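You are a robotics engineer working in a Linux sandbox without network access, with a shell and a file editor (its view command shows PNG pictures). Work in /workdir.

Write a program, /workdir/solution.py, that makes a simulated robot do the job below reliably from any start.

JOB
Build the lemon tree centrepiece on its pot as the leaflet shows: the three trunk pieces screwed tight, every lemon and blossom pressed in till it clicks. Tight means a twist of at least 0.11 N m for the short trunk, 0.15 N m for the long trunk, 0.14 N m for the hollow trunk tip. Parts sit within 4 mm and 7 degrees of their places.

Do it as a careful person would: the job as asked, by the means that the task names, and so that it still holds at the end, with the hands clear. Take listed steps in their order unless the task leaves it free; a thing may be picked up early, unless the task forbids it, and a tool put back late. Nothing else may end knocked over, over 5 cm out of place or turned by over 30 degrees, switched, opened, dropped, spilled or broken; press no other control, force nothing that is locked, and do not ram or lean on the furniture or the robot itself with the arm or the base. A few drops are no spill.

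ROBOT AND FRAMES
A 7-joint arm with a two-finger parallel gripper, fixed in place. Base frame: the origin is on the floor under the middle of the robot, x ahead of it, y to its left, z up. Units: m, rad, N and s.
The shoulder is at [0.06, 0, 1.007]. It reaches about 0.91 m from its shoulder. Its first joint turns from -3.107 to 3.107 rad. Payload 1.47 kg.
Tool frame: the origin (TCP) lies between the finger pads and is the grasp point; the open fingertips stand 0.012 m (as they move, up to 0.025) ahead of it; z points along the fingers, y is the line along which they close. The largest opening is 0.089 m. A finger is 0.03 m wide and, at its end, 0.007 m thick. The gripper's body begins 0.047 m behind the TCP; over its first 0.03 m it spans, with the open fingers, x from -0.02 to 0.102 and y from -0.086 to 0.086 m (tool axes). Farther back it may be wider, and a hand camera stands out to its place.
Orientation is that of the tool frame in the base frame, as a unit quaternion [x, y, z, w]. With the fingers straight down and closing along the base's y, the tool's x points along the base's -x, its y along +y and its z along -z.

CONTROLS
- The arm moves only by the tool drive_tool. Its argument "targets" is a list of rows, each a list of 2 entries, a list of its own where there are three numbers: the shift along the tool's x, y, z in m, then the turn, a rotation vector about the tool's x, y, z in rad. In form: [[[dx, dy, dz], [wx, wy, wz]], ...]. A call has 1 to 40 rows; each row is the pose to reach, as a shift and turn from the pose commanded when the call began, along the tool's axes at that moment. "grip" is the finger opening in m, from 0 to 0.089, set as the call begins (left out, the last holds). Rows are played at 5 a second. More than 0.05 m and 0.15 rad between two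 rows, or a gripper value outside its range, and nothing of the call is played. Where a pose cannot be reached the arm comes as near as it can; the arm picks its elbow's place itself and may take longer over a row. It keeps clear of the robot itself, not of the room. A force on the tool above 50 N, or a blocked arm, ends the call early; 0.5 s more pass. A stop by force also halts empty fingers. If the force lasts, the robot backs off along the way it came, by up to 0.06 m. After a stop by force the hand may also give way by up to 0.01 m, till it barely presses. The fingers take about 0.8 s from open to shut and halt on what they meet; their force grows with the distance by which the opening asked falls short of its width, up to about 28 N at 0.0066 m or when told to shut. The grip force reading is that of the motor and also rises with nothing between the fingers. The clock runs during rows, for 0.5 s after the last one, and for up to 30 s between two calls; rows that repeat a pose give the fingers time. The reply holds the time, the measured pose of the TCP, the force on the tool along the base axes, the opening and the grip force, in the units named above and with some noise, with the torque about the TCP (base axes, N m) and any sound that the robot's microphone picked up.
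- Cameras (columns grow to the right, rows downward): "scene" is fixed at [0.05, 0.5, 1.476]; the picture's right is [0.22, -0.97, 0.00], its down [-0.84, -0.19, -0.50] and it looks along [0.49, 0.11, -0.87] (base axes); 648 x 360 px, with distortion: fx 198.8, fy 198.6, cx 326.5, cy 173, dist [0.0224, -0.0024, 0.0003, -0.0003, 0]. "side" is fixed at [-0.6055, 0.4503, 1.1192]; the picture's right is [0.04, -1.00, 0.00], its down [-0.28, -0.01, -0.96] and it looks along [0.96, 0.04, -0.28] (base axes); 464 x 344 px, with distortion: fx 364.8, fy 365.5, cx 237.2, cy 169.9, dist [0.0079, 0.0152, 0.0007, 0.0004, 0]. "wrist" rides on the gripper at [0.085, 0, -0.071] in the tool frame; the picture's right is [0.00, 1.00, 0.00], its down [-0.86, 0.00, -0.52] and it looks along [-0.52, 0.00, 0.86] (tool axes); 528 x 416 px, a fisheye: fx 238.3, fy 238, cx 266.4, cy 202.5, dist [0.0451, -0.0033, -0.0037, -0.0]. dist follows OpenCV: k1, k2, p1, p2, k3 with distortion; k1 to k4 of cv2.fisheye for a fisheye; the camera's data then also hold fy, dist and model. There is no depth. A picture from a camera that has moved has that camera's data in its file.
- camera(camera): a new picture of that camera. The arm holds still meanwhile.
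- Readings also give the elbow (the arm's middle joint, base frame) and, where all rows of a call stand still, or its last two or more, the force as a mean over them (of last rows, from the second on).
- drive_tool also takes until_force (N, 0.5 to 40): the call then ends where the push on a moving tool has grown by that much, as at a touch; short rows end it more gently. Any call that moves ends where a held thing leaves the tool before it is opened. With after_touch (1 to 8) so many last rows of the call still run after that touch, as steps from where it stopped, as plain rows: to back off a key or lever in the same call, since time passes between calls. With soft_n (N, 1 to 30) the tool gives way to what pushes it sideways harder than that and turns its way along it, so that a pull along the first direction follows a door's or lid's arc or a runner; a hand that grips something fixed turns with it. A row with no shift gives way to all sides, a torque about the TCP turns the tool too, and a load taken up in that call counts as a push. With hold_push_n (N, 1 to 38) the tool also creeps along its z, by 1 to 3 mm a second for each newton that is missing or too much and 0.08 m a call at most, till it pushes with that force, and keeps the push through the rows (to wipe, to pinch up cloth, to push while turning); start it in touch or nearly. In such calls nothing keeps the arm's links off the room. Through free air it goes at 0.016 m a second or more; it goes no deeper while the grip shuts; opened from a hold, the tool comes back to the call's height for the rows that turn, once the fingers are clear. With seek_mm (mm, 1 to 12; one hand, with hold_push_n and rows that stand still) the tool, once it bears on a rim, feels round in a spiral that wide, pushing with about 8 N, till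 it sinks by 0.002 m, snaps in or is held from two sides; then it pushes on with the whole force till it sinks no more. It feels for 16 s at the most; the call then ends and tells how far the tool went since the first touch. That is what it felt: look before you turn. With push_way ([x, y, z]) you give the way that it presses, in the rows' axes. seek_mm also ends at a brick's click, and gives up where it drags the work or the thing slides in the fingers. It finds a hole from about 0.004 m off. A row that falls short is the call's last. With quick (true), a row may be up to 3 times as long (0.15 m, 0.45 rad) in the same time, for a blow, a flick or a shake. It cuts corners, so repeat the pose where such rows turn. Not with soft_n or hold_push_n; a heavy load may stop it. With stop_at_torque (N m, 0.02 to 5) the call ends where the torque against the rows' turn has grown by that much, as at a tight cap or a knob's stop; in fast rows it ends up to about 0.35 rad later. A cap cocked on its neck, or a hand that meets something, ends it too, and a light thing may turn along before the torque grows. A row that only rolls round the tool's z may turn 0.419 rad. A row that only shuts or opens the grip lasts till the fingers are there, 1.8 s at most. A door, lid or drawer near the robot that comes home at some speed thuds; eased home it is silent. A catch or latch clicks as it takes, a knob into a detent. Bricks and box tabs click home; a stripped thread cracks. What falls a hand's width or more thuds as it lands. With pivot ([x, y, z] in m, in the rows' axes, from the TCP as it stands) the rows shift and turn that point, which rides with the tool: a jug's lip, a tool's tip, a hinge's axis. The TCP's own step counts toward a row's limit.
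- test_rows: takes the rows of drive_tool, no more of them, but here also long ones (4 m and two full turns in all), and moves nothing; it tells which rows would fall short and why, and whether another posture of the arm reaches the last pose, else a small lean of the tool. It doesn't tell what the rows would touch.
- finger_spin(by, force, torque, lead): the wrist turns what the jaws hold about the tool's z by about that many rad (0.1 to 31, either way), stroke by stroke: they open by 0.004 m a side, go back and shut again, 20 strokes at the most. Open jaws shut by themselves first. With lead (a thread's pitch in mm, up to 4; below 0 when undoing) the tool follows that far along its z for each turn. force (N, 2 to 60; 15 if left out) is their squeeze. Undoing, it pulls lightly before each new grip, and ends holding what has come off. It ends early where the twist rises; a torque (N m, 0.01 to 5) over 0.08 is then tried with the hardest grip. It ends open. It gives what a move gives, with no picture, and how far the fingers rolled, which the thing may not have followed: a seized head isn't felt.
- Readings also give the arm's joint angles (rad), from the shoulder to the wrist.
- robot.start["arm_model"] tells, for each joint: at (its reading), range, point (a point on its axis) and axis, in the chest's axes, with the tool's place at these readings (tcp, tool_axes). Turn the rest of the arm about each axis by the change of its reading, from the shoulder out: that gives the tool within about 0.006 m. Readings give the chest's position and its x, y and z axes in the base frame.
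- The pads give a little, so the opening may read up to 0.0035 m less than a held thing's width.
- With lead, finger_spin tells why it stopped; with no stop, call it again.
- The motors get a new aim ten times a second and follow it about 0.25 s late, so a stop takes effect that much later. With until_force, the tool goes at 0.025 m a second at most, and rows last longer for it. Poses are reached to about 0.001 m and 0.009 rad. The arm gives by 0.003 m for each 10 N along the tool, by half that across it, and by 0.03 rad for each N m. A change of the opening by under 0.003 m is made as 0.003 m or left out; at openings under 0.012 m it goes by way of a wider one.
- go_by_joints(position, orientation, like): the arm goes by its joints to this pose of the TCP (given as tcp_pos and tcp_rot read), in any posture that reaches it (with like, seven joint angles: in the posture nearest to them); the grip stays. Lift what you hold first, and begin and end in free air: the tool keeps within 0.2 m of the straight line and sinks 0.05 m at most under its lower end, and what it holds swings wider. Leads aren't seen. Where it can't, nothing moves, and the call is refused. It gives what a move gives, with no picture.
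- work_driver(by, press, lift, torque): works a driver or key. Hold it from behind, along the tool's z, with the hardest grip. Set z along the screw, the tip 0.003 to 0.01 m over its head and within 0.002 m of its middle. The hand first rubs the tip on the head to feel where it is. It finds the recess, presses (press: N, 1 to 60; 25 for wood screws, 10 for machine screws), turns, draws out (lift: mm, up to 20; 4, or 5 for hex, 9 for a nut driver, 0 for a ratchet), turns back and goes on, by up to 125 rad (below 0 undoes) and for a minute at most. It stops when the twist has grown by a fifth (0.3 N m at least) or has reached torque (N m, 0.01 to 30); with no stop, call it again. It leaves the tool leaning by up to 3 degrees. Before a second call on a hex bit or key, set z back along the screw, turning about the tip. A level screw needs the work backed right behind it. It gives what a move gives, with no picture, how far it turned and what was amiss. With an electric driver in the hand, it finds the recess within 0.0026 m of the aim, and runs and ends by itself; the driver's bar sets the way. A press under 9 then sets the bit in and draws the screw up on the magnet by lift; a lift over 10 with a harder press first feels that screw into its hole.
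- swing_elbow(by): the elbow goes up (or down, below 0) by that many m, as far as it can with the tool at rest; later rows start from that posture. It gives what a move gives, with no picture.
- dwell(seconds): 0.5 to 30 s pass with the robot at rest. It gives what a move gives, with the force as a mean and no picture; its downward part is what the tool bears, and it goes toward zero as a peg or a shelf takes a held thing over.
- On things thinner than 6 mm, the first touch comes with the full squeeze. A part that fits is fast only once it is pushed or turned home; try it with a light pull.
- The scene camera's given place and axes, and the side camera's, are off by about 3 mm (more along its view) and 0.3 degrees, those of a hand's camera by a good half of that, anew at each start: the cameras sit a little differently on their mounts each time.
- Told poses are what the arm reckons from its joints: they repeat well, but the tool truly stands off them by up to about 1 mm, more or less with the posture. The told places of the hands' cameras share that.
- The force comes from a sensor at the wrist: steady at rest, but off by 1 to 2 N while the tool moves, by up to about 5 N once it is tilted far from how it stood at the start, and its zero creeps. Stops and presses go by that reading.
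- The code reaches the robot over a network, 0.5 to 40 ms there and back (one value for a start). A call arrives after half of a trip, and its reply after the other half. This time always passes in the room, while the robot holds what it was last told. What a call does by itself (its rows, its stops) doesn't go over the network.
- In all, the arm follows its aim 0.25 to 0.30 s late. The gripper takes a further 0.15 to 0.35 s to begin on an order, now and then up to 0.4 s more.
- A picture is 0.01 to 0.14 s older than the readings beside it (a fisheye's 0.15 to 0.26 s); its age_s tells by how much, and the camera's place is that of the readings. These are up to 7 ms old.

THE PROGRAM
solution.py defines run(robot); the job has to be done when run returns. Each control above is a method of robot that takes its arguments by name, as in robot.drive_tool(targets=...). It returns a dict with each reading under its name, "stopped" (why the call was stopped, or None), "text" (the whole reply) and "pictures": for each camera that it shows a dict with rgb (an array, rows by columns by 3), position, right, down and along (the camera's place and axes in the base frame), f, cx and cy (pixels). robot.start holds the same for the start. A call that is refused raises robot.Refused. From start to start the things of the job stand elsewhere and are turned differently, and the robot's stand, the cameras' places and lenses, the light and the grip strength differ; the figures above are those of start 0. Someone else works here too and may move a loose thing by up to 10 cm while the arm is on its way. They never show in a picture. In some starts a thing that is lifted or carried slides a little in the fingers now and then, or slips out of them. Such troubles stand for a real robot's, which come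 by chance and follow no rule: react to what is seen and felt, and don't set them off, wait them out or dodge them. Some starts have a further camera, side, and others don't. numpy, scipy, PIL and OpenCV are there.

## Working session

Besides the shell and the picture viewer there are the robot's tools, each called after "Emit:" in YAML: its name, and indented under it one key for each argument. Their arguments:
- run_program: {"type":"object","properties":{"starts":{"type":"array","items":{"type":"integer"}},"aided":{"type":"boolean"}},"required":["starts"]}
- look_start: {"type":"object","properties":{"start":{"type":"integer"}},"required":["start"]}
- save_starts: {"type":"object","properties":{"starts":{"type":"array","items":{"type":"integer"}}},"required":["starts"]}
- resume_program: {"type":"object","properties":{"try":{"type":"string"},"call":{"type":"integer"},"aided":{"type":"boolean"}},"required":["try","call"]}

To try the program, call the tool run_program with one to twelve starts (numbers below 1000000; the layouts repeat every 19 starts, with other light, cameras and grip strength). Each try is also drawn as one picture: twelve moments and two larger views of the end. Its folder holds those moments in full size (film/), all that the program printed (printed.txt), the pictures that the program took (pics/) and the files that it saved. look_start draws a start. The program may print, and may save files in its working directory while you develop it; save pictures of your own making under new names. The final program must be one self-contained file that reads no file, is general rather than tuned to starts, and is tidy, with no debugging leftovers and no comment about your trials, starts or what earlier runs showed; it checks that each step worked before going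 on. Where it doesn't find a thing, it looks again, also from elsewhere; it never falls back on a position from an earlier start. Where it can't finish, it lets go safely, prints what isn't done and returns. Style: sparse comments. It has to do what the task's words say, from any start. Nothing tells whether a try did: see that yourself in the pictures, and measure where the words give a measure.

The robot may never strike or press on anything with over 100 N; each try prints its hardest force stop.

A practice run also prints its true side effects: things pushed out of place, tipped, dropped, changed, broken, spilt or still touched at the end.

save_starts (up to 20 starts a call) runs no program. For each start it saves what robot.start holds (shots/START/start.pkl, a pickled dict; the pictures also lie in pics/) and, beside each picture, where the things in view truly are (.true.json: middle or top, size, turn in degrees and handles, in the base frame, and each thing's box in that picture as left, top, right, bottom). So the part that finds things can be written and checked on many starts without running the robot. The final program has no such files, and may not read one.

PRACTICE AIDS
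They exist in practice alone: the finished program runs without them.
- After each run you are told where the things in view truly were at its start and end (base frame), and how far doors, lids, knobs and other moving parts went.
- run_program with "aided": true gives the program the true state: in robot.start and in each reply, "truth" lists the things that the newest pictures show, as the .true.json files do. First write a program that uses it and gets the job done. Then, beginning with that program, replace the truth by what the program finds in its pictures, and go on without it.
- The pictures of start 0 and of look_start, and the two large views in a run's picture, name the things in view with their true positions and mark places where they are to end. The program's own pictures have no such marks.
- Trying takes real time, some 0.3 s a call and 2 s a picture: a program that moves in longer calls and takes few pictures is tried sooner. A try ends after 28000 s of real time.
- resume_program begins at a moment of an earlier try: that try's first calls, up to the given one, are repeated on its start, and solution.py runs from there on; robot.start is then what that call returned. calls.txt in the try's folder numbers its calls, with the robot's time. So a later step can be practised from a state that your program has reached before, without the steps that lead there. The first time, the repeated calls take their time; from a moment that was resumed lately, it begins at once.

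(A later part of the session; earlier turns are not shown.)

```bash
cd /workdir; cat src/a_core.py src/b_view.py src/c_kit.py
```

```text
"""Builds the lemon tree centrepiece, guided by the wrist camera and the force sensor."""
from contextlib import suppress
from copy import copy
from dataclasses import dataclass, field
from itertools import combinations, product

import cv2
import numpy as np
from scipy import ndimage
from scipy.optimize import least_squares
from scipy.spatial.distance import cdist
from scipy.spatial.transform import Rotation, Slerp

UP = np.array([0.0, 0.0, 1.0])


class Trouble(Exception):
    """A step did not work."""


class Refusal(Trouble):
    """The robot would not make a move."""


# ---------------------------------------------------------------- geometry

def rot(vector):
    return cv2.Rodrigues(np.asarray(vector, float))[0]


def rotvec(matrix):
    return Rotation.from_matrix(matrix).as_rotvec()


def unit(v):
    return v / (np.linalg.norm(v, axis=-1, keepdims=True) + 1e-12)


def wrap(angle, period=2 * np.pi):
    return (angle + period / 2) % period - period / 2


def level(angle):
    """The horizontal unit vector, or vectors, with this bearing."""
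    angle = np.asarray(angle, float)
    return np.stack([np.cos(angle), np.sin(angle), 0 * angle], -1)


def bearing(v):
    return np.arctan2(v[..., 1], v[..., 0])


def apart(a, b):
    return np.sqrt((a[..., 0] - b[..., 0]) ** 2 + (a[..., 1] - b[..., 1]) ** 2)


def between(a, b):
    return np.arccos(np.clip(a @ b, -1, 1))


def swing(a, b):
    """The smallest rotation that takes direction a to direction b."""
    return rot(unit(np.cross(a, b)) * between(a, b))


def rectangle(points):
    """The corners of the smallest rectangle round these points, seen from above."""
    return cv2.boxPoints(cv2.minAreaRect(points[:, :2].astype(np.float32)))


def ramp(x, low, high):
    return np.clip((x - low) / (high - low), 0, 1)


# ---------------------------------------------------------------- the robot's shape

SHOULDER = np.array([0.06, 0.0, 1.007])
JOINT_AXES = np.array([[0, 0, 1.0], [0, 1, 0]] * 3 + [[0, 0, 1]])
JOINT_POINTS = SHOULDER + [[0, 0, 0], [0, 0, 0], [0, 0, 0.293], [0.0525, 0, 0.293],
                           [-0.025, 0, 0.6355], [-0.025, 0, 0.6355], [-0.101, 0, 0.7325]]
UPRIGHT_TCP = SHOULDER + [-0.101, 0, 0.8825]
JOINT_LOW = np.array([-3.0, -0.58, -3.0, 0.62, -3.0, -1.55, -2.97])
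JOINT_HIGH = np.array([3.0, 1.95, 3.0, 3.1, 3.0, 3.0, 2.97])
LENS = np.array([0.085, 0.0, -0.071])
SIGHT = np.array([-0.516, 0.0, 0.857])
WIDEST = 0.089
PICK_GAP = 0.016
RELEASE_GAP = 0.006


def heading(p):
    return bearing(p - SHOULDER)


def orientation(yaw, tilt=0.0):
    """Fingers down with the camera on the side 'yaw'; a positive tilt raises the camera."""
    return rot([0, 0, yaw]) @ np.diag([1.0, -1.0, -1.0]) @ rot([0, tilt, 0])


def forward(q):
    turn, shift, points, axes = np.eye(3), np.zeros(3), [], []
    for axis, point, angle in zip(JOINT_AXES, JOINT_POINTS, q):
        points.append(turn @ point + shift)
        axes.append(turn @ axis)
        step = rot(axis * angle)
        shift = turn @ (point - step @ point) + shift
        turn = turn @ step
    return turn @ UPRIGHT_TCP + shift, turn * [-1, -1, 1], np.array(points), np.array(axes)


def posture(p, R, near=None):
    """Joint angles that reach a pose with the elbow up, or near the given ones; None if there are none."""
    if np.linalg.norm(p - 0.247 * R[:, 2] - SHOULDER) > 0.725:
        return None
    h = heading(p - 0.247 * R[:, 2])
    q = np.array([h, 0.3, 0, 1.7, 0, 1.1, wrap(h - np.arctan2(R[0, 1], -R[1, 1]))]) if near is None else near
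    for _ in range(30):
        tcp, turn, points, axes = forward(q)
        error = np.r_[p - tcp, 0.3 * rotvec(R @ turn.T)]
        if np.linalg.norm(error) < 1e-4:
            q[[4, 6]] = wrap(q[[4, 6]])
            return q if np.all((q > JOINT_LOW) & (q < JOINT_HIGH)) else None
        J = np.vstack([np.cross(axes, tcp - points).T, 0.3 * axes.T])
        J[:, 2] = 0
        step = J.T @ np.linalg.solve(J @ J.T + 1e-5 * np.eye(6), error)
        q = q + step * min(1.0, 0.5 / np.abs(step).max())
        q[3] = max(q[3], 0.5)
    return None


def fingertip(width):
    """How far the fingertips stand ahead of the TCP: they swing on links as they close."""
    return np.sqrt(0.055 ** 2 - (width / 2 - 0.009) ** 2) - 0.030


def finger_boxes(width):
    """The finger on the side of +y, as boxes (x, y and z ranges) in the tool frame."""
    w, tip = width / 2, fingertip(width)
    knuckle = np.arcsin((w - 0.009) / 0.055) + 0.42
    return [((-0.015, 0.015), (w, w + 0.008), (tip - 0.008, tip)),
            ((-0.015, 0.015), (w, w + 0.014), (tip - 0.024, tip - 0.008)),
            ((-0.015, 0.015), (w, w + 0.021), (tip - 0.038, tip - 0.024)),
            ((-0.0175, 0.0175), (w + 0.002, w + 0.021), (-0.075, tip - 0.038)),
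            ((-0.01, 0.01), (w + 0.002, w + 0.033), (-0.075, tip - 0.044)),
            ((-0.009, 0.009), (0.03, 0.035 + 0.056 * np.sin(knuckle)), (-0.091, 0.056 * np.cos(knuckle) - 0.085))]


PALM = ((-0.02, 0.022), (-0.056, 0.056), (-0.077, -0.047))
PALM_SLICES = [(PALM[0], (y, y + 0.028), PALM[2]) for y in (-0.056, -0.028, 0, 0.028)]
CAMERA_BOX = ((0.02, 0.102), (-0.05, 0.05), (-0.11, -0.047))
WRIST_BOX = ((-0.047, 0.04), (-0.055, 0.055), (-0.25, -0.077))


def box_surface(box, step):
    ticks = [np.linspace(a, b, int(np.ceil((b - a) / step)) + 1) for a, b in box]
    points = np.stack(np.meshgrid(*ticks, indexing="ij"), -1).reshape(-1, 3)
    return points[np.isclose(points[..., None], np.array(box)).any((1, 2))]


# ---------------------------------------------------------------- pictures

TABLE_TINT = np.array([1.0, 0.83, 0.57])


def table_colour(views, tint, tolerances):
    """The colour of the table top in these pictures, or None where little of it shows."""
    pixels = np.concatenate([v.rgb[::3, ::3][v.usable[::3, ::3]] for v in views]) + 1
    pixels = pixels[(pixels[:, 0] > 80) & (pixels[:, 0] < 250)]
    hue = np.log(pixels[:, 1:] / pixels[:, :1])
    for spread in tolerances:
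        alike = pixels[(np.abs(hue - np.log(tint[1:])) < [spread, 2 * spread]).all(1)]
        if len(alike) < 400:
            return None
        tint = np.median(alike / alike[:, :1], 0)
    return tint * np.median(alike[:, 0])


class View:
    """A wrist picture with its geometry and its maps of the kit's colours."""

    def __init__(self, picture, tcp, tool, width, mount, tint):
        self.rgb = picture["rgb"].astype(np.float32)
        self.focal = np.array([picture["f"], picture["fy"]])
        self.centre = np.array([picture["cx"], picture["cy"]])
        self.dist = np.r_[np.asarray(picture["dist"])[::-1], 1.0]
        self.tcp, self.tool = tcp, tool
        self.remount(mount)
        rows, cols = np.indices(self.rgb.shape[:2])
        self.usable = np.hypot(cols - self.centre[0], rows - self.centre[1]) < 1.14 * self.focal[0]
        self.round_fingers = self.usable = self.free_of([tcp + box_surface(box, 0.02) @ tool.T for box in PALM_SLICES])
        self.usable = self.free_of([tcp + box_surface(box, 0.02) * [1, side, 1] @ tool.T
                                    for box in finger_boxes(width) for side in (-1, 1)])
        self.classify(tint)

    def remount(self, mount):
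        """mount: the camera's place and its rotation vector in the tool frame."""
        self.eye, self.axes = self.tcp + self.tool @ mount[:3], self.tool @ rot(mount[3:])
        return self

    def project(self, points):
        p = (points - self.eye) @ self.axes
        off_axis = np.hypot(p[..., 0], p[..., 1]) + 1e-12
        angle = np.minimum(np.arctan2(off_axis, p[..., 2]), 1.6)
        scale = angle * np.polyval(self.dist, angle ** 2) / off_axis
        return self.centre + self.focal * p[..., :2] * scale[..., None]

    def ray(self, pixels):
        p = (pixels - self.centre) / self.focal
        radius = np.linalg.norm(p, axis=-1, keepdims=True)
        angle = radius
        for _ in range(5):
            angle = radius / np.polyval(self.dist, angle ** 2)
        return np.concatenate([np.sin(angle) * unit(p), np.cos(angle)], -1) @ self.axes.T

    def on_plane(self, pixels, z):
        ray = self.ray(pixels)
        return self.eye + ray * (z - self.eye[2]) / np.minimum(ray[..., 2:], -1e-3)

    def free_of(self, bodies):
        """The usable pixels that none of these convex bodies covers."""
        mask = self.usable.astype(np.uint8)
        for points in bodies:
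            cv2.fillConvexPoly(mask, cv2.convexHull(self.project(points).round().astype(np.int32)), 0)
        return cv2.erode(mask, np.ones((3, 3), np.uint8)) > 0

    def limited_to(self, usable):
        view = copy(self)
        view.usable, view.maps = usable, dict(self.maps, usable=usable * np.uint8(255))
        return view

    def past(self, parts):
        """This view without what these parts cover."""
        return self.limited_to(self.free_of([p.base + s @ p.turn.T for p in parts for s in p.kind.skins]))

    def classify(self, tint):
        rgb = cv2.GaussianBlur(self.rgb, (0, 0), 0.6)
        table = table_colour([self], tint, [0.04])
        self.light = 170.0 if table is None else table[0]
        n = rgb / (tint * self.light).astype(np.float32) + 0.02
        bright = n[..., :2].mean(-1)
        green, blue = np.log(n[..., 1] / n[..., 0]), np.log(n[..., 2] / n[..., 1])
        # Where the red channel is at its limit, yellow and beige look greener than they are.
        green -= ramp(rgb[..., 0], 235, 253) * np.clip(green, 0, 0.2)
        maps = {
            "yellow": ramp(-blue, 0.35, 0.7) * ramp(-green, -0.24, -0.14) * ramp(bright, 0.22, 0.34),
            "green": ramp(green, 0.17, 0.29) * ramp(-blue, -0.42, -0.28) * ramp(-bright, -1.2, -0.95),
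            "white": ramp(blue, 0.1, 0.22) * ramp(bright, 0.55, 0.8) * ramp(green, -0.02, 0.04),
            "steel": ramp(blue, 0.06, 0.16) * ramp(green, -0.03, 0.03) * ramp(bright, 0.2, 0.3),
            "brown": ramp(-green, 0.025, 0.085) * ramp(-bright, -0.85, -0.65) * ramp(blue, -0.5, -0.3),
            "orange": ramp(-blue, 0.15, 0.35) * ramp(-green, -0.1, -0.03) * ramp(bright, 0.2, 0.3),
            "dark": ramp(-bright, -0.15, -0.08),
            "table": ramp(-abs(green), -0.08, -0.05) * ramp(-abs(blue), -0.22, -0.13) * ramp(bright, 0.4, 0.55)}
        self.maps = {name: (255 * share).astype(np.uint8) for name, share in dict(maps, usable=self.usable).items()}

    def sample(self, image, pixels):
        """Values of a map, given by name or as an array, at these pixels."""
        if isinstance(image, str):
            return self.sample(self.maps[image], pixels) / np.float32(255)
        grid = pixels.reshape(-1, pixels.shape[-2] if pixels.ndim > 2 else 1, 2).astype(np.float32)
        values = cv2.remap(image, grid, None, cv2.INTER_LINEAR)
        return values.reshape(pixels.shape[:-1] + image.shape[2:])


# ---------------------------------------------------------------- the kit

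TABLE = 0.74
TRAY = 0.018
STEM = 0.012
DECK = 0.016
HUB = 0.03
STUD = 0.046
SOCKET = 0.013
THREAD = 0.005
PITCH = 0.00125


@dataclass(eq=False)
class Shape:
    """A convex solid of revolution, or a flat disc, of one colour. cover: a shape that may hide it."""
    colour: str
    profile: list
    offset: tuple = (0.0, 0.0, 0.0)
    cover: "Shape" = None

    def __post_init__(self):
        ring = level(np.linspace(0, 2 * np.pi, 48, endpoint=False))
        self.points = np.concatenate([r * ring + h * UP for r, h in self.profile]) + self.offset


def skin(profile, step=0.004):
    """Points all over a solid of revolution."""
    profile = np.array([(0, profile[0][1])] + profile + [(0, profile[-1][1])])
    arc = np.r_[0, np.cumsum(np.linalg.norm(np.diff(profile, axis=0), axis=1))]
    marks = np.r_[np.arange(0, arc[-1], step), arc[1], arc[-2]]
    return np.concatenate([r * level(np.linspace(0, 2 * np.pi, int(7 * r / step) + 1, endpoint=False)) + h * UP
                           for r, h in zip(*(np.interp(marks, arc, c) for c in profile.T))])


@dataclass(eq=False)
class Kind:
    """shapes: what shows in a picture; solids: the profiles of what takes up room;
    rests: the height of its foot and the slope of its axis, for each way that it may lie."""
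    name: str
    shapes: list
    solids: list
    width: float = 0.0
    grip_height: float = 0.0
    grip_depth: float = 0.0
    period: float = 0.0
    rests: tuple = ()

    def __post_init__(self):
        self.body = max(self.shapes, key=lambda shape: np.ptp(shape.points, axis=0).prod())
        radii, heights = np.array(self.body.profile).T
        self.middle = np.average(heights, weights=radii ** 2)
        self.skins = [skin(profile) for profile in self.solids]
        self.points = np.concatenate(self.skins)
        self.cylinders = [((0, s[:, 0].max()), (s[:, 2].min(), s[:, 2].max())) for s in self.skins]
        self.radius, self.height = self.points[:, 0].max(), self.points[:, 2].max()


@dataclass(eq=False)
class Part:
    kind: Kind
    base: np.ndarray
    turn: np.ndarray = field(default_factory=lambda: np.eye(3))
    match: float = 0.0
    fast: bool = False

    @property
    def axis(self):
        return self.turn[:, 2]

    @property
    def upright(self):
        return self.axis[2] > 0.95

    @property
    def points(self):
        return self.base + self.kind.points @ self.turn.T

    @property
    def middle(self):
        return self.at(self.kind.middle)

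    def at(self, height):
        return self.base + height * self.axis

    def end_for_end(self):
        return Part(self.kind, 2 * self.middle - self.base, resting(-self.axis), self.match)

    def carried(self, p, R):
        """This part, given in a frame, as it stands when that frame has the pose p, R."""
        return Part(self.kind, p + R @ self.base, R @ self.turn, self.match)

    def seen_from(self, p, R):
        return self.carried(-R.T @ p, R.T)


def rod(radius, low, high):
    return [(radius, low), (radius, high)]


def peg(radius, length):
    return [(radius - 0.0007, 0), (radius, 0.0007), (radius, length)]


def sockets(radius, count, first=0.0):
    return [radius * level(first + 2 * np.pi * i / count) + DECK * UP for i in range(count)]


def trunk(name, radius, length, grip_height, grip_depth, stud=True):
    body, rest = rod(radius, 0, length), rod(0.004, length, length + STUD)
    top = Shape("steel", rest) if stud else Shape("dark", [(0.0045, length)])
    slope = (0.004 - radius) / STUD
    rests = [(radius, 0)] + [(radius - slope * length, slope)] * (stud and length < STUD)
    return Kind(name, [Shape("brown", body), top], [body] + [rest] * stud, 2 * radius, grip_height, grip_depth,
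                rests=rests)


def wreath(name, radius, yellow, white):
    hub = rod(0.0155, DECK, HUB)
    shapes = [Shape("yellow", [(0.0093, 0)], s) for s in yellow] + [Shape("white", [(0.0072, 0)], s) for s in white]
    shapes += [Shape("brown", hub), Shape("dark", [(0.0043, HUB)])] + [Shape("dark", [(0.0043, 0)], s) for s in yellow]
    return Kind(name, shapes, [rod(radius, 0, DECK), hub], 0.031, 0.025, 0.006, 2 * np.pi / len(yellow))


def lemon(name, leaves, grip_depth):
    slope = np.linspace(-1.4, 0.98, 18)
    body = list(zip(0.0235 * np.cos(slope) ** 0.94, 0.044 + 0.029 * np.sin(slope))) + [(0.002, 0.0775)]
    stem = peg(0.00425, 0.016)
    peel = Shape("yellow", body)
    return Kind(name, [peel, Shape("green", stem, cover=peel)], [body, stem] + leaves, 0.047, 0.044, grip_depth,
                rests=[(0.0235, 0)])


LOWER_SOCKETS, BLOSSOM_SOCKETS, UPPER_SOCKETS = sockets(0.063, 4), sockets(0.07, 4, np.pi / 4), sockets(0.044, 3)
POT = Kind("pot", [Shape("green", [(0.0616, 0.0687)])],
           [[(0.058, 0)] + rod(0.071, 0.056, 0.071), rod(0.004, 0.07, 0.086)])
SHORT_TRUNK = trunk("short trunk", 0.014, 0.032, 0.022, 0.01)
LONG_TRUNK = trunk("long trunk", 0.0125, 0.06, 0.051, 0.011)
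TRUNK_TIP = trunk("trunk tip", 0.011, 0.046, 0.032, 0.013, stud=False)
LARGE_WREATH = wreath("large wreath", 0.088, LOWER_SOCKETS, BLOSSOM_SOCKETS)
SMALL_WREATH = wreath("small wreath", 0.06, UPPER_SOCKETS, [])
LEMON = lemon("lemon", [], 0.018)
LEAFY_LEMON = lemon("leafy lemon", [rod(0.024, 0.07, 0.095)], 0.012)
PETALS = [(0.014, 0.049)]
BLOSSOM = Kind("blossom", [Shape("green", peg(0.0026, STEM), cover=Shape("green", [(0.0065, STEM)] + PETALS)),
                           Shape("green", rod(0.006, STEM, 0.036), cover=Shape("white", [(0.008, 0.033)] + PETALS)),
                           Shape("orange", rod(0.0036, 0.045, 0.051))],
               [rod(0.007, 0, 0.04), [(0.009, 0.04), (0.017, 0.047), (0.017, 0.052)]], 0.031, 0.046, 0.01,
               rests=[(0.003, 0.25)])
TRUNKS, WREATHS, LEMONS = (SHORT_TRUNK, LONG_TRUNK, TRUNK_TIP), (LARGE_WREATH, SMALL_WREATH), (LEMON, LEAFY_LEMON)
PICKS = LEMONS + (BLOSSOM,)


def resting(axis):
    """The turn of a part that lies with this axis: its y stays level."""
    return rot(bearing(axis) * UP) @ rot([0, between(axis, UP), 0])


def outline(view, shape, base, turn):
    """Points on a shape's outline in a view, in the part's frame, with their outward normals in the picture."""
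    pixels = view.project(base + shape.points @ turn.T)
    hull = cv2.convexHull(pixels.astype(np.float32), returnPoints=False)[:, 0]
    hull = np.r_[hull, hull[0]]
    edges = np.diff(pixels[hull], axis=0)
    arc = np.r_[0, np.cumsum(np.linalg.norm(edges, axis=1))]
    marks = np.linspace(0, arc[-1], int(np.clip(arc[-1] / 2.5, 8, 120)), endpoint=False)
    points = np.stack([np.interp(marks, arc, c) for c in shape.points[hull].T], -1)
    return points, unit(edges[np.searchsorted(arc, marks, "right") - 1] @ [[0, -1], [1, 0]])


def find_edges(view, colour, pixels, normals, reach):
    """How far along each normal the colour ends, and how clearly."""
    steps = np.arange(-reach - 2, reach + 2.1, 0.5)
    line = pixels[:, None] + steps[:, None] * normals[:, None]
    inside, rgb = view.sample(colour, line), view.sample(view.rgb, line)
    ends = inside[:, :-8] * (1 - inside[:, 8:]) * view.sample("usable", line[:, 4:-4])
    contrast = np.linalg.norm(rgb[:, 6:-2] - rgb[:, 2:-6], axis=-1)
    rows = np.arange(len(pixels))
    best = np.clip((ends * contrast).argmax(1), 1, ends.shape[1] - 2)
    left, middle, right = (contrast[rows, best + i] for i in (-1, 0, 1))
    shift = np.clip(0.5 * (right - left) / np.maximum(2 * middle - left - right, 1e-3), -1, 1)
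    return steps[4 + best] + 0.5 * shift, ends[rows, best] * ramp(middle, 4, 15)


def trace(part, view, reach):
    """The part's outline in a view: its points, their normals, the edges found there and their weights."""
    found = []
    for shape in part.kind.shapes:
        points, normals = outline(view, shape, part.base, part.turn)
        pixels = view.project(part.base + points @ part.turn.T)
        gaps, weights = find_edges(view, shape.colour, pixels, normals, reach)
        shown = view.sample("usable", pixels) > 0.5
        if shape.cover:
            hull = cv2.convexHull(view.project(part.base + shape.cover.points @ part.turn.T).astype(np.float32))
            shown &= [cv2.pointPolygonTest(hull, pixel, False) < 0 for pixel in pixels.tolist()]
        found.append([a[shown] for a in (points, normals, pixels + gaps[:, None] * normals, weights)])
    return [np.concatenate(a) for a in zip(*found)]


def fit(guess, views, spread, frame=np.eye(3), reaches=(7, 4, 2.5, 2)):
    """The pose near a guess that suits the outlines best. spread: the doubt in shift and turn, in frame's axes."""
    spread = np.r_[spread, 0.3] + 1e-9

    def posed(x):
        x = x * spread
        turn = rot(frame @ x[3:6]) @ guess.turn
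        return Part(guess.kind, guess.base + frame @ x[:3] + guess.kind.grip_height * (guess.axis - turn[:, 2]), turn)

    def misses(x):
        part = posed(x)
        return np.concatenate([((v.project(part.base + points @ part.turn.T) - edges) * normals).sum(1)
                               for v, (points, normals, edges, _) in zip(views, traces)]) + x[6] * spread[6]

    x = np.zeros(7)
    for reach in reaches:
        traces = [trace(posed(x), v, reach) for v in views]
        clear = np.concatenate([t[3] for t in traces])
        miss = misses(x)
        J = np.stack([(misses(x + step) - miss) / 0.01 for step in 0.01 * np.eye(7)], 1)
        for scale in reach * np.array([0.6, 0.4, 0.25, 0.25]):
            weights = clear / (1 + (miss / scale) ** 2) ** 2
            step = -np.linalg.solve((J.T * weights) @ J + np.eye(7), J.T @ (weights * miss) + x)
            x, miss = x + step, miss + J @ step
    part = posed(x)
    part.match = (clear * (np.abs(miss) < 1)).sum() / (len(clear) + 5)
    return part


def is_gone(part, view):
    """Whether the view shows the bare table, or a tray, where the part's body should be."""
    shape = Shape("green", rod(0.06, 0, DECK)) if part.kind in WREATHS else part.kind.body
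    middle = shape.points.mean(0)
    pixels = view.project(part.base + (middle + 0.6 * (shape.points - middle)) @ part.turn.T)
    usable, own, table, tray = (view.sample(name, pixels).mean() for name in ("usable", shape.colour, "table", "brown"))
    return usable > 0.8 and own < 0.1 and table + tray > 0.8


def calibrate(pot, views, mount):
    """The camera's mount and the pot's place that together explain the pot's outline in all views."""
    def misses(x):
        seen = [((v.remount(x[:6]).project(x[6:] + points) - edges) * normals).sum(1) * clear
                for v, (points, normals, edges, clear) in zip(views, traces)]
        return np.concatenate(seen + [(x[:6] - mount) / 0.01])

    x = np.r_[mount, pot.base]
    for reach in (10, 6, 3, 2, 2):
        traces = [trace(Part(POT, x[6:]), v.remount(x[:6]), reach) for v in views]
        x = least_squares(misses, x, loss="cauchy", f_scale=reach / 5, x_scale=1e-3).x
    return x[:6], Part(POT, x[6:])
```

```bash
cd /workdir; cat src/d_chart.py src/e_hand.py src/f_room.py
```

```text
# ---------------------------------------------------------------- finding things

class Chart:
    """What several views agree on, in level slices over a patch of the table."""

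    def __init__(self, views, centre, half_size, step=0.004):
        self.views, self.step, self.layers = views, step, {}
        ticks = np.arange(-half_size, half_size + step / 2, step)
        self.grid = np.stack(np.meshgrid(centre[0] + ticks, centre[1] + ticks, [0.0]), -1)[:, :, 0]

    def past(self, parts):
        chart = copy(self)
        chart.views, chart.layers = [view.past(parts) for view in self.views], {}
        return chart

    def layer(self, colour, z):
        """The share of the views that see this colour toward each point at height z."""
        if (colour, z) not in self.layers:
            points, votes, total = self.grid[::4, ::4] + z * UP, 0, 0.1
            for view in self.views:
                coarse = np.dstack([view.project(points), 0.09 / ((points - view.eye) ** 2).sum(-1)])
                fine = cv2.warpAffine(coarse.astype(np.float32), 4 * np.eye(2, 3), self.grid.shape[:2])
                weight = view.sample("usable", fine[..., :2]) * fine[..., 2]
                votes, total = votes + weight * view.sample(colour, fine[..., :2]), total + weight
            self.layers[colour, z] = votes / total
        return self.layers[colour, z]

    def share(self, colour, height, region, turn=0.0):
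        """The mean of a slice over a region round each point; region(along, across) or an outer radius or two radii."""
        ticks = self.step * np.arange(-int(0.25 / self.step), int(0.25 / self.step) + 1)
        x, y = np.meshgrid(ticks, ticks)
        if callable(region):
            kernel = region(x * np.cos(turn) + y * np.sin(turn), y * np.cos(turn) - x * np.sin(turn))
        else:
            inner, outer = region if isinstance(region, tuple) else (0, region)
            kernel = (np.hypot(x, y) >= inner) & (np.hypot(x, y) <= outer)
        used = np.maximum(abs(x), abs(y)) <= np.maximum(abs(x), abs(y))[kernel].max()
        kernel = kernel[np.ix_(used.any(1), used.any(0))]
        return np.clip(cv2.filter2D(self.layer(colour, TABLE + height), -1, kernel / kernel.sum()), 0, 1)

    def peaks(self, score, least, gap, count=12):
        score = score.copy()
        for _ in range(count):
            index = np.unravel_index(score.argmax(), score.shape)
            if score[index] < least:
                return
            yield self.grid[index] + TABLE * UP, score[index]
            score[apart(self.grid, self.grid[index]) < gap] = 0

    def standing(self, kind):
        """How much each point looks like the foot of an upright part of this kind."""
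        share = self.share
        if kind is POT:
            return np.sqrt(share("green", 0.069, 0.055) * share("white", 0.069, (0.063, 0.07)))
        if kind in WREATHS:
            r = kind.radius
            return (share("green", 0.012, (r - 0.014, r - 0.004)) * share("brown", 0.024, 0.012)
                    * (1 - share("green", 0.012, (r + 0.012, r + 0.024))))
        if kind in LEMONS:
            return share("yellow", 0.044, 0.02) * np.sqrt(1 - share("yellow", 0.044, (0.028, 0.04)))
        if kind is BLOSSOM:
            return np.cbrt(share("white", 0.049, (0.005, 0.012)) * share("green", 0.022, 0.004)
                           * share("orange", 0.049, 0.002)) * (1 - share("white", 0.049, (0.021, 0.03))) * (
                               1 - share("green", 0.016, (0.018, 0.03)))
        r, length = kind.solids[0][1]
        body = np.sqrt(share("brown", 0.008, r - 0.002) * share("brown", length - 0.006, r - 0.002))
        return body * (1 - share("brown", length - 0.006, (r + 0.005, r + 0.014))) * (
            1 - share("green", 0.016, (0.022, 0.034)))

    def table_top(self):
        """The corners of the table top."""
        bare = cv2.morphologyEx((self.layer("table", TABLE) > 0.6).astype(np.uint8), cv2.MORPH_OPEN, np.ones((3, 3)))
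        labels, _ = ndimage.label(bare)
        sizes = np.bincount(labels.ravel())
        large = (labels > 0) & (sizes[labels] > 0.15 * sizes[1:].max(initial=0))
        if not large.any():
            raise Trouble("the table was not found")
        return rectangle(self.grid[large])

    def within(self, points):
        """The part of the chart under these points and between them."""
        corners = cv2.convexHull(((points[:, :2] - self.grid[0, 0, :2]) / self.step).round().astype(np.int32))
        return cv2.fillConvexPoly(np.zeros(self.grid.shape[:2], np.uint8), corners, 1) > 0

    def leaflet(self, ahead):
        """The middle of the leaflet's foot, and the way that it leans."""
        def best(turn):
            score = (self.share("white", 0.008, lambda a, b: (abs(a - 0.015) < 0.012) & (abs(b) < 0.21), turn)
                     * self.share("table", 0, lambda a, b: (abs(a + 0.015) < 0.012) & (abs(b) < 0.21), turn))
            foot, value = next(self.peaks(score, 0, 1))
            return value, turn, foot

        _, turn, _ = max(map(best, ahead + np.arange(-1.3, 1.31, 0.1)))
        value, turn, foot = max(map(best, turn + np.arange(-0.06, 0.07, 0.02)))
        note("leaflet", foot, turn, value)  # DEV
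        return foot, turn

    def trays(self, table):
        """Points all over the tops of the wooden trays, in which lemons may stand."""
        brown, size = self.layer("brown", TABLE + TRAY) * table, int(0.07 / self.step)
        cores = cv2.morphologyEx((brown + self.layer("yellow", TABLE + TRAY) > 0.55).astype(np.uint8), cv2.MORPH_OPEN,
                                 cv2.getStructuringElement(cv2.MORPH_ELLIPSE, (size, size)))
        labels, count = ndimage.label(cv2.dilate(cores, np.ones((9, 9))))
        tops = np.zeros_like(table)
        for wood in (self.grid[(labels == i + 1) & (brown > 0.45)] for i in range(count)):
            if len(wood) > size ** 2:
                tops |= self.within(rectangle(wood))
        return self.grid[::2, ::2][tops[::2, ::2]] + (TABLE + TRAY) * UP

    def upright(self, kind, area):
        """Upright parts of this kind that the views suggest, with how well their outlines match."""
        score = self.standing(kind) * area
        for foot, value in self.peaks(score, 0.15 if kind is BLOSSOM else 0.22, 0.035, 3 if kind in WREATHS else 12):
            part = Part(kind, foot)
            if kind in WREATHS:
                part = turned_to_match(part, self.views)
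            spread = [0.004, 0.004, 0.003 if kind in LEMONS else 0.001, 0, 0, 0.1 * bool(kind.period)]
            part = fit(part, self.views, spread, reaches=(4, 2.5, 2))
            part.match = np.sqrt(part.match * value) * ramp(part.base[2] - TABLE, -0.009, -0.004)
            yield part

    def lying(self, kind, height, slope, turn):
        """How much each point looks like the middle of a part that lies with this bearing."""
        score, shapes = 1.0, [kind.body, kind.body.cover] if kind is BLOSSOM else kind.shapes
        for shape in (s for s in shapes if len(s.profile) > 1):
            radii, along = np.array(shape.profile).T
            z = round(height + along.mean() * np.sin(slope), 3)
            along = along - kind.middle

            def within(margin):
                return lambda a, b: ((abs(a - along.mean()) <= np.ptp(along) / 2 + margin)
                                     & (abs(b) <= np.interp(a, along, radii) + margin))

            if shape is kind.body:
                score *= self.share(shape.colour, z, within(0), turn) * (1 - self.share(
                    shape.colour, z, lambda a, b: within(0.014)(a, b) & ~within(0.005)(a, b), turn))
            else:
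                score *= 0.4 + 0.6 * np.sqrt(self.share(shape.colour, z, within(0.001), turn))
        return score

    def toppled(self, kind, area):
        """Lying parts of this kind that the views suggest, with how well their outlines match."""
        turns, trust = np.arange(24) * np.pi / 12, 0.65 if kind is BLOSSOM else 1.0
        for floor, (height, slope) in product((0, TRAY), kind.rests):
            scores = np.array([self.lying(kind, floor + height, slope, turn) for turn in turns]) * area
            for middle, _ in self.peaks(scores.max(0), 0.1, 0.025, 8):
                values = scores.reshape(len(turns), -1)[:, apart(self.grid, middle).argmin()]
                for i in values.argmax() - np.array([0, 12]):
                    foot = middle - kind.middle * level(turns[i]) + (floor + height) * UP
                    part = Part(kind, foot, resting(level(turns[i]) * np.cos(slope) + np.sin(slope) * UP))
                    part = fit(part, self.views, [0.004, 0.004, 0.002, 0.1, 0.1, 0.15], reaches=(4, 2.5, 2))
                    yield Part(kind, part.base, resting(part.axis), trust * np.sqrt(part.match * values[i]))


def turned_to_match(part, views):
    """A wreath turned so that its yellow sockets lie where the views show them."""
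    angles = np.arange(0, part.kind.period, 0.02)
    spots = [s.offset for s in part.kind.shapes if s.colour == "yellow"]
    points = np.array([part.base + spots @ (part.turn @ rot(a * UP)).T for a in angles])
    votes = sum(v.sample(cv2.blur(v.maps["yellow"] * v.usable / 255, (9, 9)), v.project(points)).sum(1) for v in views)
    votes = ndimage.gaussian_filter1d(votes, 5, mode="wrap")
    return Part(part.kind, part.base, part.turn @ rot(wrap(angles[votes.argmax()], part.kind.period) * UP))


def leafiness(part, views):
    """How much green stands round a lemon's top, away from its axis; a little where the top is hidden."""
    tuft, stalk = (part.base + skin(rod(radius, 0.074, 0.088)) @ part.turn.T for radius in (0.017, 0.0055))
    shares = []
    for view in views:
        usable = view.limited_to(view.free_of([stalk])).sample("usable", view.project(tuft))
        if usable.mean() > 0.4:
            shares.append((usable * view.sample("green", view.project(tuft))).sum() / usable.sum())
    return np.quantile(shares or [0.03], 0.6)


def identify(chart, area, wanted):
    """The parts in a chart that best account for the wanted kinds."""
    def ranked(parts, least):
        kept = []
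        for part in sorted(parts, key=lambda p: -p.match):
            if part.match > least and all(apart(part.middle, p.middle) > max(1.5 * part.kind.radius, 0.03) for p in kept):
                kept.append(part)
        return kept

    def toppled(kind, taken):
        return list(chart.toppled(kind, np.all([area] + [~chart.within(p.points) for p in taken], axis=0)))

    def best(kind, count, least, sure):
        parts = ranked(chart.upright(kind, area), least) if count else []
        certain = [p for p in parts if p.match > sure]
        if len(certain) < count and kind.rests:
            parts = ranked(parts + toppled(kind, certain + found), least)
        return parts[:count]

    def best_set(choices):
        sets = [[p for p in parts if p] for parts in product(*(ranked(c, 0.35)[:4] + [None] for c in choices))]
        return max((s for s in sets if all(apart(a.middle, b.middle) > 0.02 for a, b in combinations(s, 2))),
                   key=lambda s: sum(p.match for p in s))

    found = []
    for kind in WREATHS:
        found += best(kind, wanted.count(kind), 0.35, 0.35)
    chart = chart.past(found)
    lemons = best(LEMON, wanted.count(LEMON) + wanted.count(LEAFY_LEMON), 0.42, 0.6)
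    if lemons and LEAFY_LEMON in wanted:
        # Leaves may be taken for the stem of a lemon that lies.
        ways = [(way, i) for i, p in enumerate(lemons) for way in ([p] if p.upright else [p, p.end_for_end()])]
        green = np.array([leafiness(way, chart.views) for way, _ in ways])
        if green.max() > (0.02 if len(lemons) > wanted.count(LEMON) else 0.06) or LEMON not in wanted:
            way, i = ways[(green * (green > 0.02)).argmax()]
            lemons[i] = Part(LEAFY_LEMON, way.base, way.turn, way.match)
    found += lemons
    found += best(BLOSSOM, wanted.count(BLOSSOM), 0.14, 0.23)
    kinds = [kind for kind in TRUNKS if kind in wanted]
    choices = [list(chart.upright(kind, area)) for kind in kinds]
    if sum(p.match > 0.57 for p in best_set(choices)) < len(kinds):
        choices = [parts + toppled(kind, found) for parts, kind in zip(choices, kinds)]
    return found + best_set(choices)


# ---------------------------------------------------------------- the hand

STILL = [[0.0] * 3] * 2


class Hand:
    """The robot's controls in base coordinates."""

    def __init__(self, robot):
        self.robot, self.reading = robot, robot.start
        lens = robot.start["pictures"]["wrist"]
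        axes = np.array([lens["right"], lens["down"], lens["along"]]).T
        self.mount = np.r_[(lens["position"] - self.p) @ self.R, rotvec(self.R.T @ axes)]
        self.tint, self.clicks = TABLE_TINT, 0

    @property
    def p(self):
        return np.array(self.reading["tcp_pos"])

    @property
    def R(self):
        return Rotation.from_quat(self.reading["tcp_rot"]).as_matrix()

    @property
    def width(self):
        return self.reading["width"]

    @property
    def force(self):
        return np.array(self.reading.get("mean force", self.reading["force"]))

    @property
    def twist(self):
        return self.reading["ft_torque"][2]

    @property
    def joints(self):
        return np.array(self.reading["joint angles"])

    def call(self, control, **arguments):
        try:
            self.reading = getattr(self.robot, control)(**arguments)
        except self.robot.Refused as refusal:
            raise Refusal(f"{control} was refused: {refusal}")
        self.clicks += any(line.startswith("heard") and "snap" in line for line in self.reading["text"].splitlines())
        return self.reading["stopped"]

    def jump(self, p, R):
        q = posture(p, R)
        if q is None:
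            raise Refusal("a pose is out of reach")
        if self.call("go_by_joints", position=p.tolist(), orientation=Rotation.from_matrix(R).as_quat().tolist(),
                     like=q.tolist()):
            raise Trouble("the arm was stopped on its way")

    def shift(self, shift, turn=np.zeros(3), step=0.03, rest=0, **options):
        """Moves in a straight line; tells whether something stopped it."""
        count = min(int(max(np.linalg.norm(shift) / step, np.linalg.norm(turn) / 0.12)) + 1, 40 - rest)
        rows = [[(shift @ self.R * i / count).tolist(), (turn @ self.R * i / count).tolist()]
                for i in range(1, count + 1)]
        return self.call("drive_tool", targets=rows + rows[-1:] * rest, **options)

    def go(self, p, R=None, **options):
        return self.shift(p - self.p, turn=np.zeros(3) if R is None else rotvec(R @ self.R.T), **options)

    def slide(self, shift, step=0.03):
        if self.shift(shift, step=step):
            raise Trouble("the hand was stopped on its way")

    def follow(self, poses, step):
        """Moves through these poses, by at most one step a row."""
        places, turns = zip((self.p, self.R), *poses)
        places, turns = np.array(places), Rotation.from_matrix(np.array(turns))
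        lengths = np.maximum(np.linalg.norm(np.diff(places, axis=0), axis=1) / step,
                             (turns[1:] * turns[:-1].inv()).magnitude() / 0.13)
        arc = np.r_[0, np.cumsum(lengths + 1e-6)]
        marks = np.linspace(0, arc[-1], int(arc[-1]) + 2)[1:]
        track = list(zip(np.stack([np.interp(marks, arc, c) for c in places.T], -1), Slerp(arc, turns)(marks).as_matrix()))
        for i in range(0, len(track), 40):
            rows = [[((p - self.p) @ self.R).tolist(), rotvec(self.R.T @ R).tolist()] for p, R in track[i:i + 40]]
            if self.call("drive_tool", targets=rows) or not self.is_at(*track[i:i + 40][-1], 0.012):
                raise Trouble("the hand was stopped on its way")

    def is_at(self, p, R, tolerance):
        return np.linalg.norm(p - self.p) < tolerance and np.linalg.norm(rotvec(R @ self.R.T)) < 8 * tolerance

    def steer(self, point, target, tolerance=0.00035):
        """Brings a point, given in the tool frame, to a target. Small steps overshoot, so they are cut short."""
        for _ in range(4):
            error = target - self.p - self.R @ point
            size = np.linalg.norm(error)
            if size < tolerance:
                return
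            if self.shift(error * (1 if size > 0.002 else 0.55), step=0.012, rest=2, until_force=6):
                raise Trouble("the hand met something")

    def grip(self, width):
        self.call("drive_tool", targets=[STILL], grip=float(min(width, WIDEST)))

    def look(self):
        self.call("dwell", seconds=0.8)
        picture = self.robot.camera(camera="wrist")["pictures"]["wrist"]
        return View(picture, self.p, self.R, self.width, self.mount, self.tint)


# ---------------------------------------------------------------- room to move

def leaflet_points(foot, turn):
    along, up = np.meshgrid(np.arange(-0.22, 0.221, 0.01), np.arange(0, 0.311, 0.01))
    edge = foot + along.reshape(-1, 1) * level(turn + np.pi / 2)
    up = up.reshape(-1, 1)
    return np.r_[edge + up * (np.sin(0.5) * level(turn) + np.cos(0.5) * UP), edge + (0.19 - 0.14 * up) * level(turn)
                 + up * np.cos(0.5) * UP]


def fence_points(corners):
    """A wall round the far sides of the table, for whatever stands beyond them."""
    middle, points = corners.mean(0), []
    for a, b in zip(corners, np.roll(corners, 1, 0)):
        outward = unit((a + b) / 2 - middle)
        if outward @ unit(SHOULDER[:2] - middle) < 0.6:
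            points += [[*p, z] for p in np.linspace(a, b, 50) + 0.06 * outward for z in np.arange(TABLE, 1.0, 0.025)]
    return np.array(points)


def box_gap(coordinates, boxes):
    boxes = np.array(boxes)
    outside = np.maximum(boxes[..., :1] - coordinates, coordinates - boxes[..., 1:]).clip(0)
    return np.sqrt((outside ** 2).sum(1).min(initial=1.0))


def clearance(cloud, p, R, width, held=None, floor=TABLE):
    """The least distance from the hand, and what it holds, to a level floor and to these points."""
    boxes = finger_boxes(width) + [PALM, CAMERA_BOX, WRIST_BOX]
    x, y, z = local = R.T @ (cloud - p).T
    x, y, z = local = local[:, (abs(x - 0.01) < 0.13) & (abs(y) < 0.125) & (abs(z + 0.07) < 0.21)]
    ends = np.array(boxes) * R[2, :, None]
    lowest = min(ends.min(2).sum(1).min(), (ends * [[1], [-1], [1]]).min(2).sum(1).min())
    gap = min(p[2] + lowest - floor, box_gap(np.array([x, abs(y), z]), boxes))
    if held is not None:
        x, y, z = held.turn.T @ (local - held.base[:, None])
        gap = min(gap, held.carried(p, R).points[:, 2].min() - floor,
                  box_gap(np.array([np.hypot(x, y), z]), held.kind.cylinders))
    return gap


def forearm_clearance(cloud, q):
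    joints, axes = forward(q)[2:]
    bulge = np.linspace(joints[4] - 0.2 * axes[4], joints[4] - 0.042 * axes[5], 7)
    spine = np.r_[np.linspace(joints[3], joints[4], 10), bulge, joints[6:]]
    return cdist(cloud[cloud[:, 2] > spine[:, 2].min() - 0.1], spine).min(initial=1.0) - 0.06


def is_askew(held):
    return abs(held.axis[1]) > 0.2


def span(held, half_width):
    """From where to where a part lies across the way of fingers this wide."""
    x, y, z = held.points.T
    y = y[(abs(x) < half_width) & (z < fingertip(0) + 0.004)]
    return y.min(), y.max()


def opening(held):
    """How wide the fingers open to come round a part."""
    return 2 * np.abs(span(held, 0.02)).max() + 0.009 if is_askew(held) else held.kind.width + PICK_GAP


def grip_on(part, R, depth, aside=0.0):
    """The pose in the tool frame of a part that is gripped with this orientation, so far behind the fingertips."""
    contact = [aside, 0, fingertip(part.kind.width) - depth]
    held = part.seen_from(part.at(part.kind.grip_height) - R @ contact, R)
    if is_askew(held):
        low, high = span(held, 0.015)
        held.base += [0, -(low + high) / 2, fingertip(min(high - low, WIDEST)) - fingertip(part.kind.width)]
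    return held


def tool_pose(part, held):
    """Where the tool is when the part that it holds has this pose."""
    R = part.turn @ held.turn.T
    return part.base - R @ held.base, R


def spun(part, angle):
    return Part(part.kind, part.base, part.turn @ rot(angle * UP), part.match)


def way_in(part, R):
    """The direction from which the hand comes: from above, or along its fingers if the part lies."""
    return UP if part.upright else -R[:, 2]


def ease(cloud, part, held, width):
    """How freely the hand can come to a part, or with it: 0 or less where it cannot."""
    p, R = tool_pose(part, held)
    way = way_in(part, R)
    places = [p + s * way for s in (0, 0.025, 0.06)] + [p + 0.06 * way + 0.04 * UP] * (not part.upright)
    near, gap = cloud[apart(cloud, p - 0.08 * R[:, 2]) < 0.15 + 0.2 * np.hypot(*R[:2, 2])], 1.0
    for place in places:
        gap = min(gap, clearance(near, place, R, width))
        if gap < 0.0025:
            return gap - 0.0025
    q = posture(p, R)
    outward = 0.005 * unit(p - 0.247 * R[:, 2] - SHOULDER)
    if q is None or abs(q[5]) < 0.2 or forearm_clearance(cloud, q) < 0.005:
        return -1.0
    if any(posture(place + outward, R) is None for place in places[::2]):
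        return -1.0
    awkward = 0.1 * abs(q[6]) / np.pi + 0.3 * ramp(abs(q[6]), 2.5, 3) + 0.5 * ramp(-abs(q[5]), -0.5, 0)
    return (min(gap / 0.01, 1) + 0.3 * min(gap / 0.03, 1)) * (1 - 0.7 * awkward)


def lowest_pass(cloud, p, R, width, held, floor, margin):
    """The least height, not under p, from which upward the hand keeps this margin."""
    near = cloud[apart(cloud, p - 0.08 * R[:, 2]) < 0.16 + 0.15 * np.hypot(*R[:2, 2])]
    z = near[:, 2].max(initial=floor) + 0.14
    while z > p[2]:
        spare = min(clearance(near, np.r_[p[:2], z], R, width, held, floor), 0.04) - margin
        if spare < 0.002:
            break
        z -= spare
    return max(z, p[2])


def within_reach(p, R, near=None):
    """The pose's place, drawn toward the middle of the arm's range if need be, and the joint angles there."""
    for share in np.arange(0, 0.25, 0.015):
        place = p + share * np.sign(0.45 - apart(p, SHOULDER)) * level(heading(p))
        q = posture(place, R, near)
        if q is not None:
            return place, q
    return p, None


def route(cloud, start, q0, end, width, held):
    """Poses that lead from over the start to over the end, and then down to it; None where that way is not free."""
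    (p0, R0), (p1, R1), q1 = start, end, posture(*end)
    count = int(max(abs(q1 - q0)[:6].max() / 0.04, abs(q1 - q0)[6] / 0.12)) + 2
    joints = np.linspace(q0, q1, count)
    places, turns = map(np.array, zip(start, *(forward(q)[:2] for q in joints[1:])))
    # A part is carried low. The empty hand passes over the height of any part, wherever that may stand by now.
    places[1:-1, 2] = min(p0[2], p1[2]) if held else np.linspace(p0[2], p1[2], count)[1:-1]
    floor = TABLE + (0.08 if held is None and apart(p0, p1) > 0.12 else 0)
    margins = np.minimum(0.022, 0.008 + 0.004 * np.minimum(np.arange(count), np.arange(count)[::-1]))
    heights = ndimage.maximum_filter1d([lowest_pass(cloud, p, R, width, held, floor, margin)
                                        for p, R, margin in zip(places, turns, margins)], 3)
    places[:, 2] = np.minimum(np.maximum.accumulate(heights), np.maximum.accumulate(heights[::-1])[::-1])
    poses = []
    for p, R, q in zip(places, turns, joints):
        p, q = within_reach(p, R, q)
        if q is None or min(clearance(cloud, p, R, width, held), forearm_clearance(cloud, q)) < 0.004:
            return None
        poses.append((p, R))
    descent = np.linspace(poses[-1][0], p1, 12)
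    return poses + [end] if min(clearance(cloud, p, R1, width, held) for p in descent) > 0.001 else None


def journey(cloud, start, q0, end, width, held):
    """The routes that lead to a pose, by way of an easy pose high over the table if need be; or none."""
    q1 = posture(*end)
    if q1 is None or min(clearance(cloud, *end, width, held), forearm_clearance(cloud, q1) - 0.003) < 0.001:
        return []
    if direct := route(cloud, start, q0, end, width, held):
        return [direct]
    for (p, _), q in product((end, start), (q1, q0)):
        for radius, z in ((0.45, 1.0), (0.4, 1.15)):
            hub = np.r_[(SHOULDER + radius * level(heading(p)))[:2], z], orientation(heading(p) - np.clip(q[6], -2.7, 2.7))
            if second := route(cloud, hub, posture(*hub), end, width, held):
                if first := route(cloud, start, q0, hub, width, held):
                    return [first, second]
    return []
```

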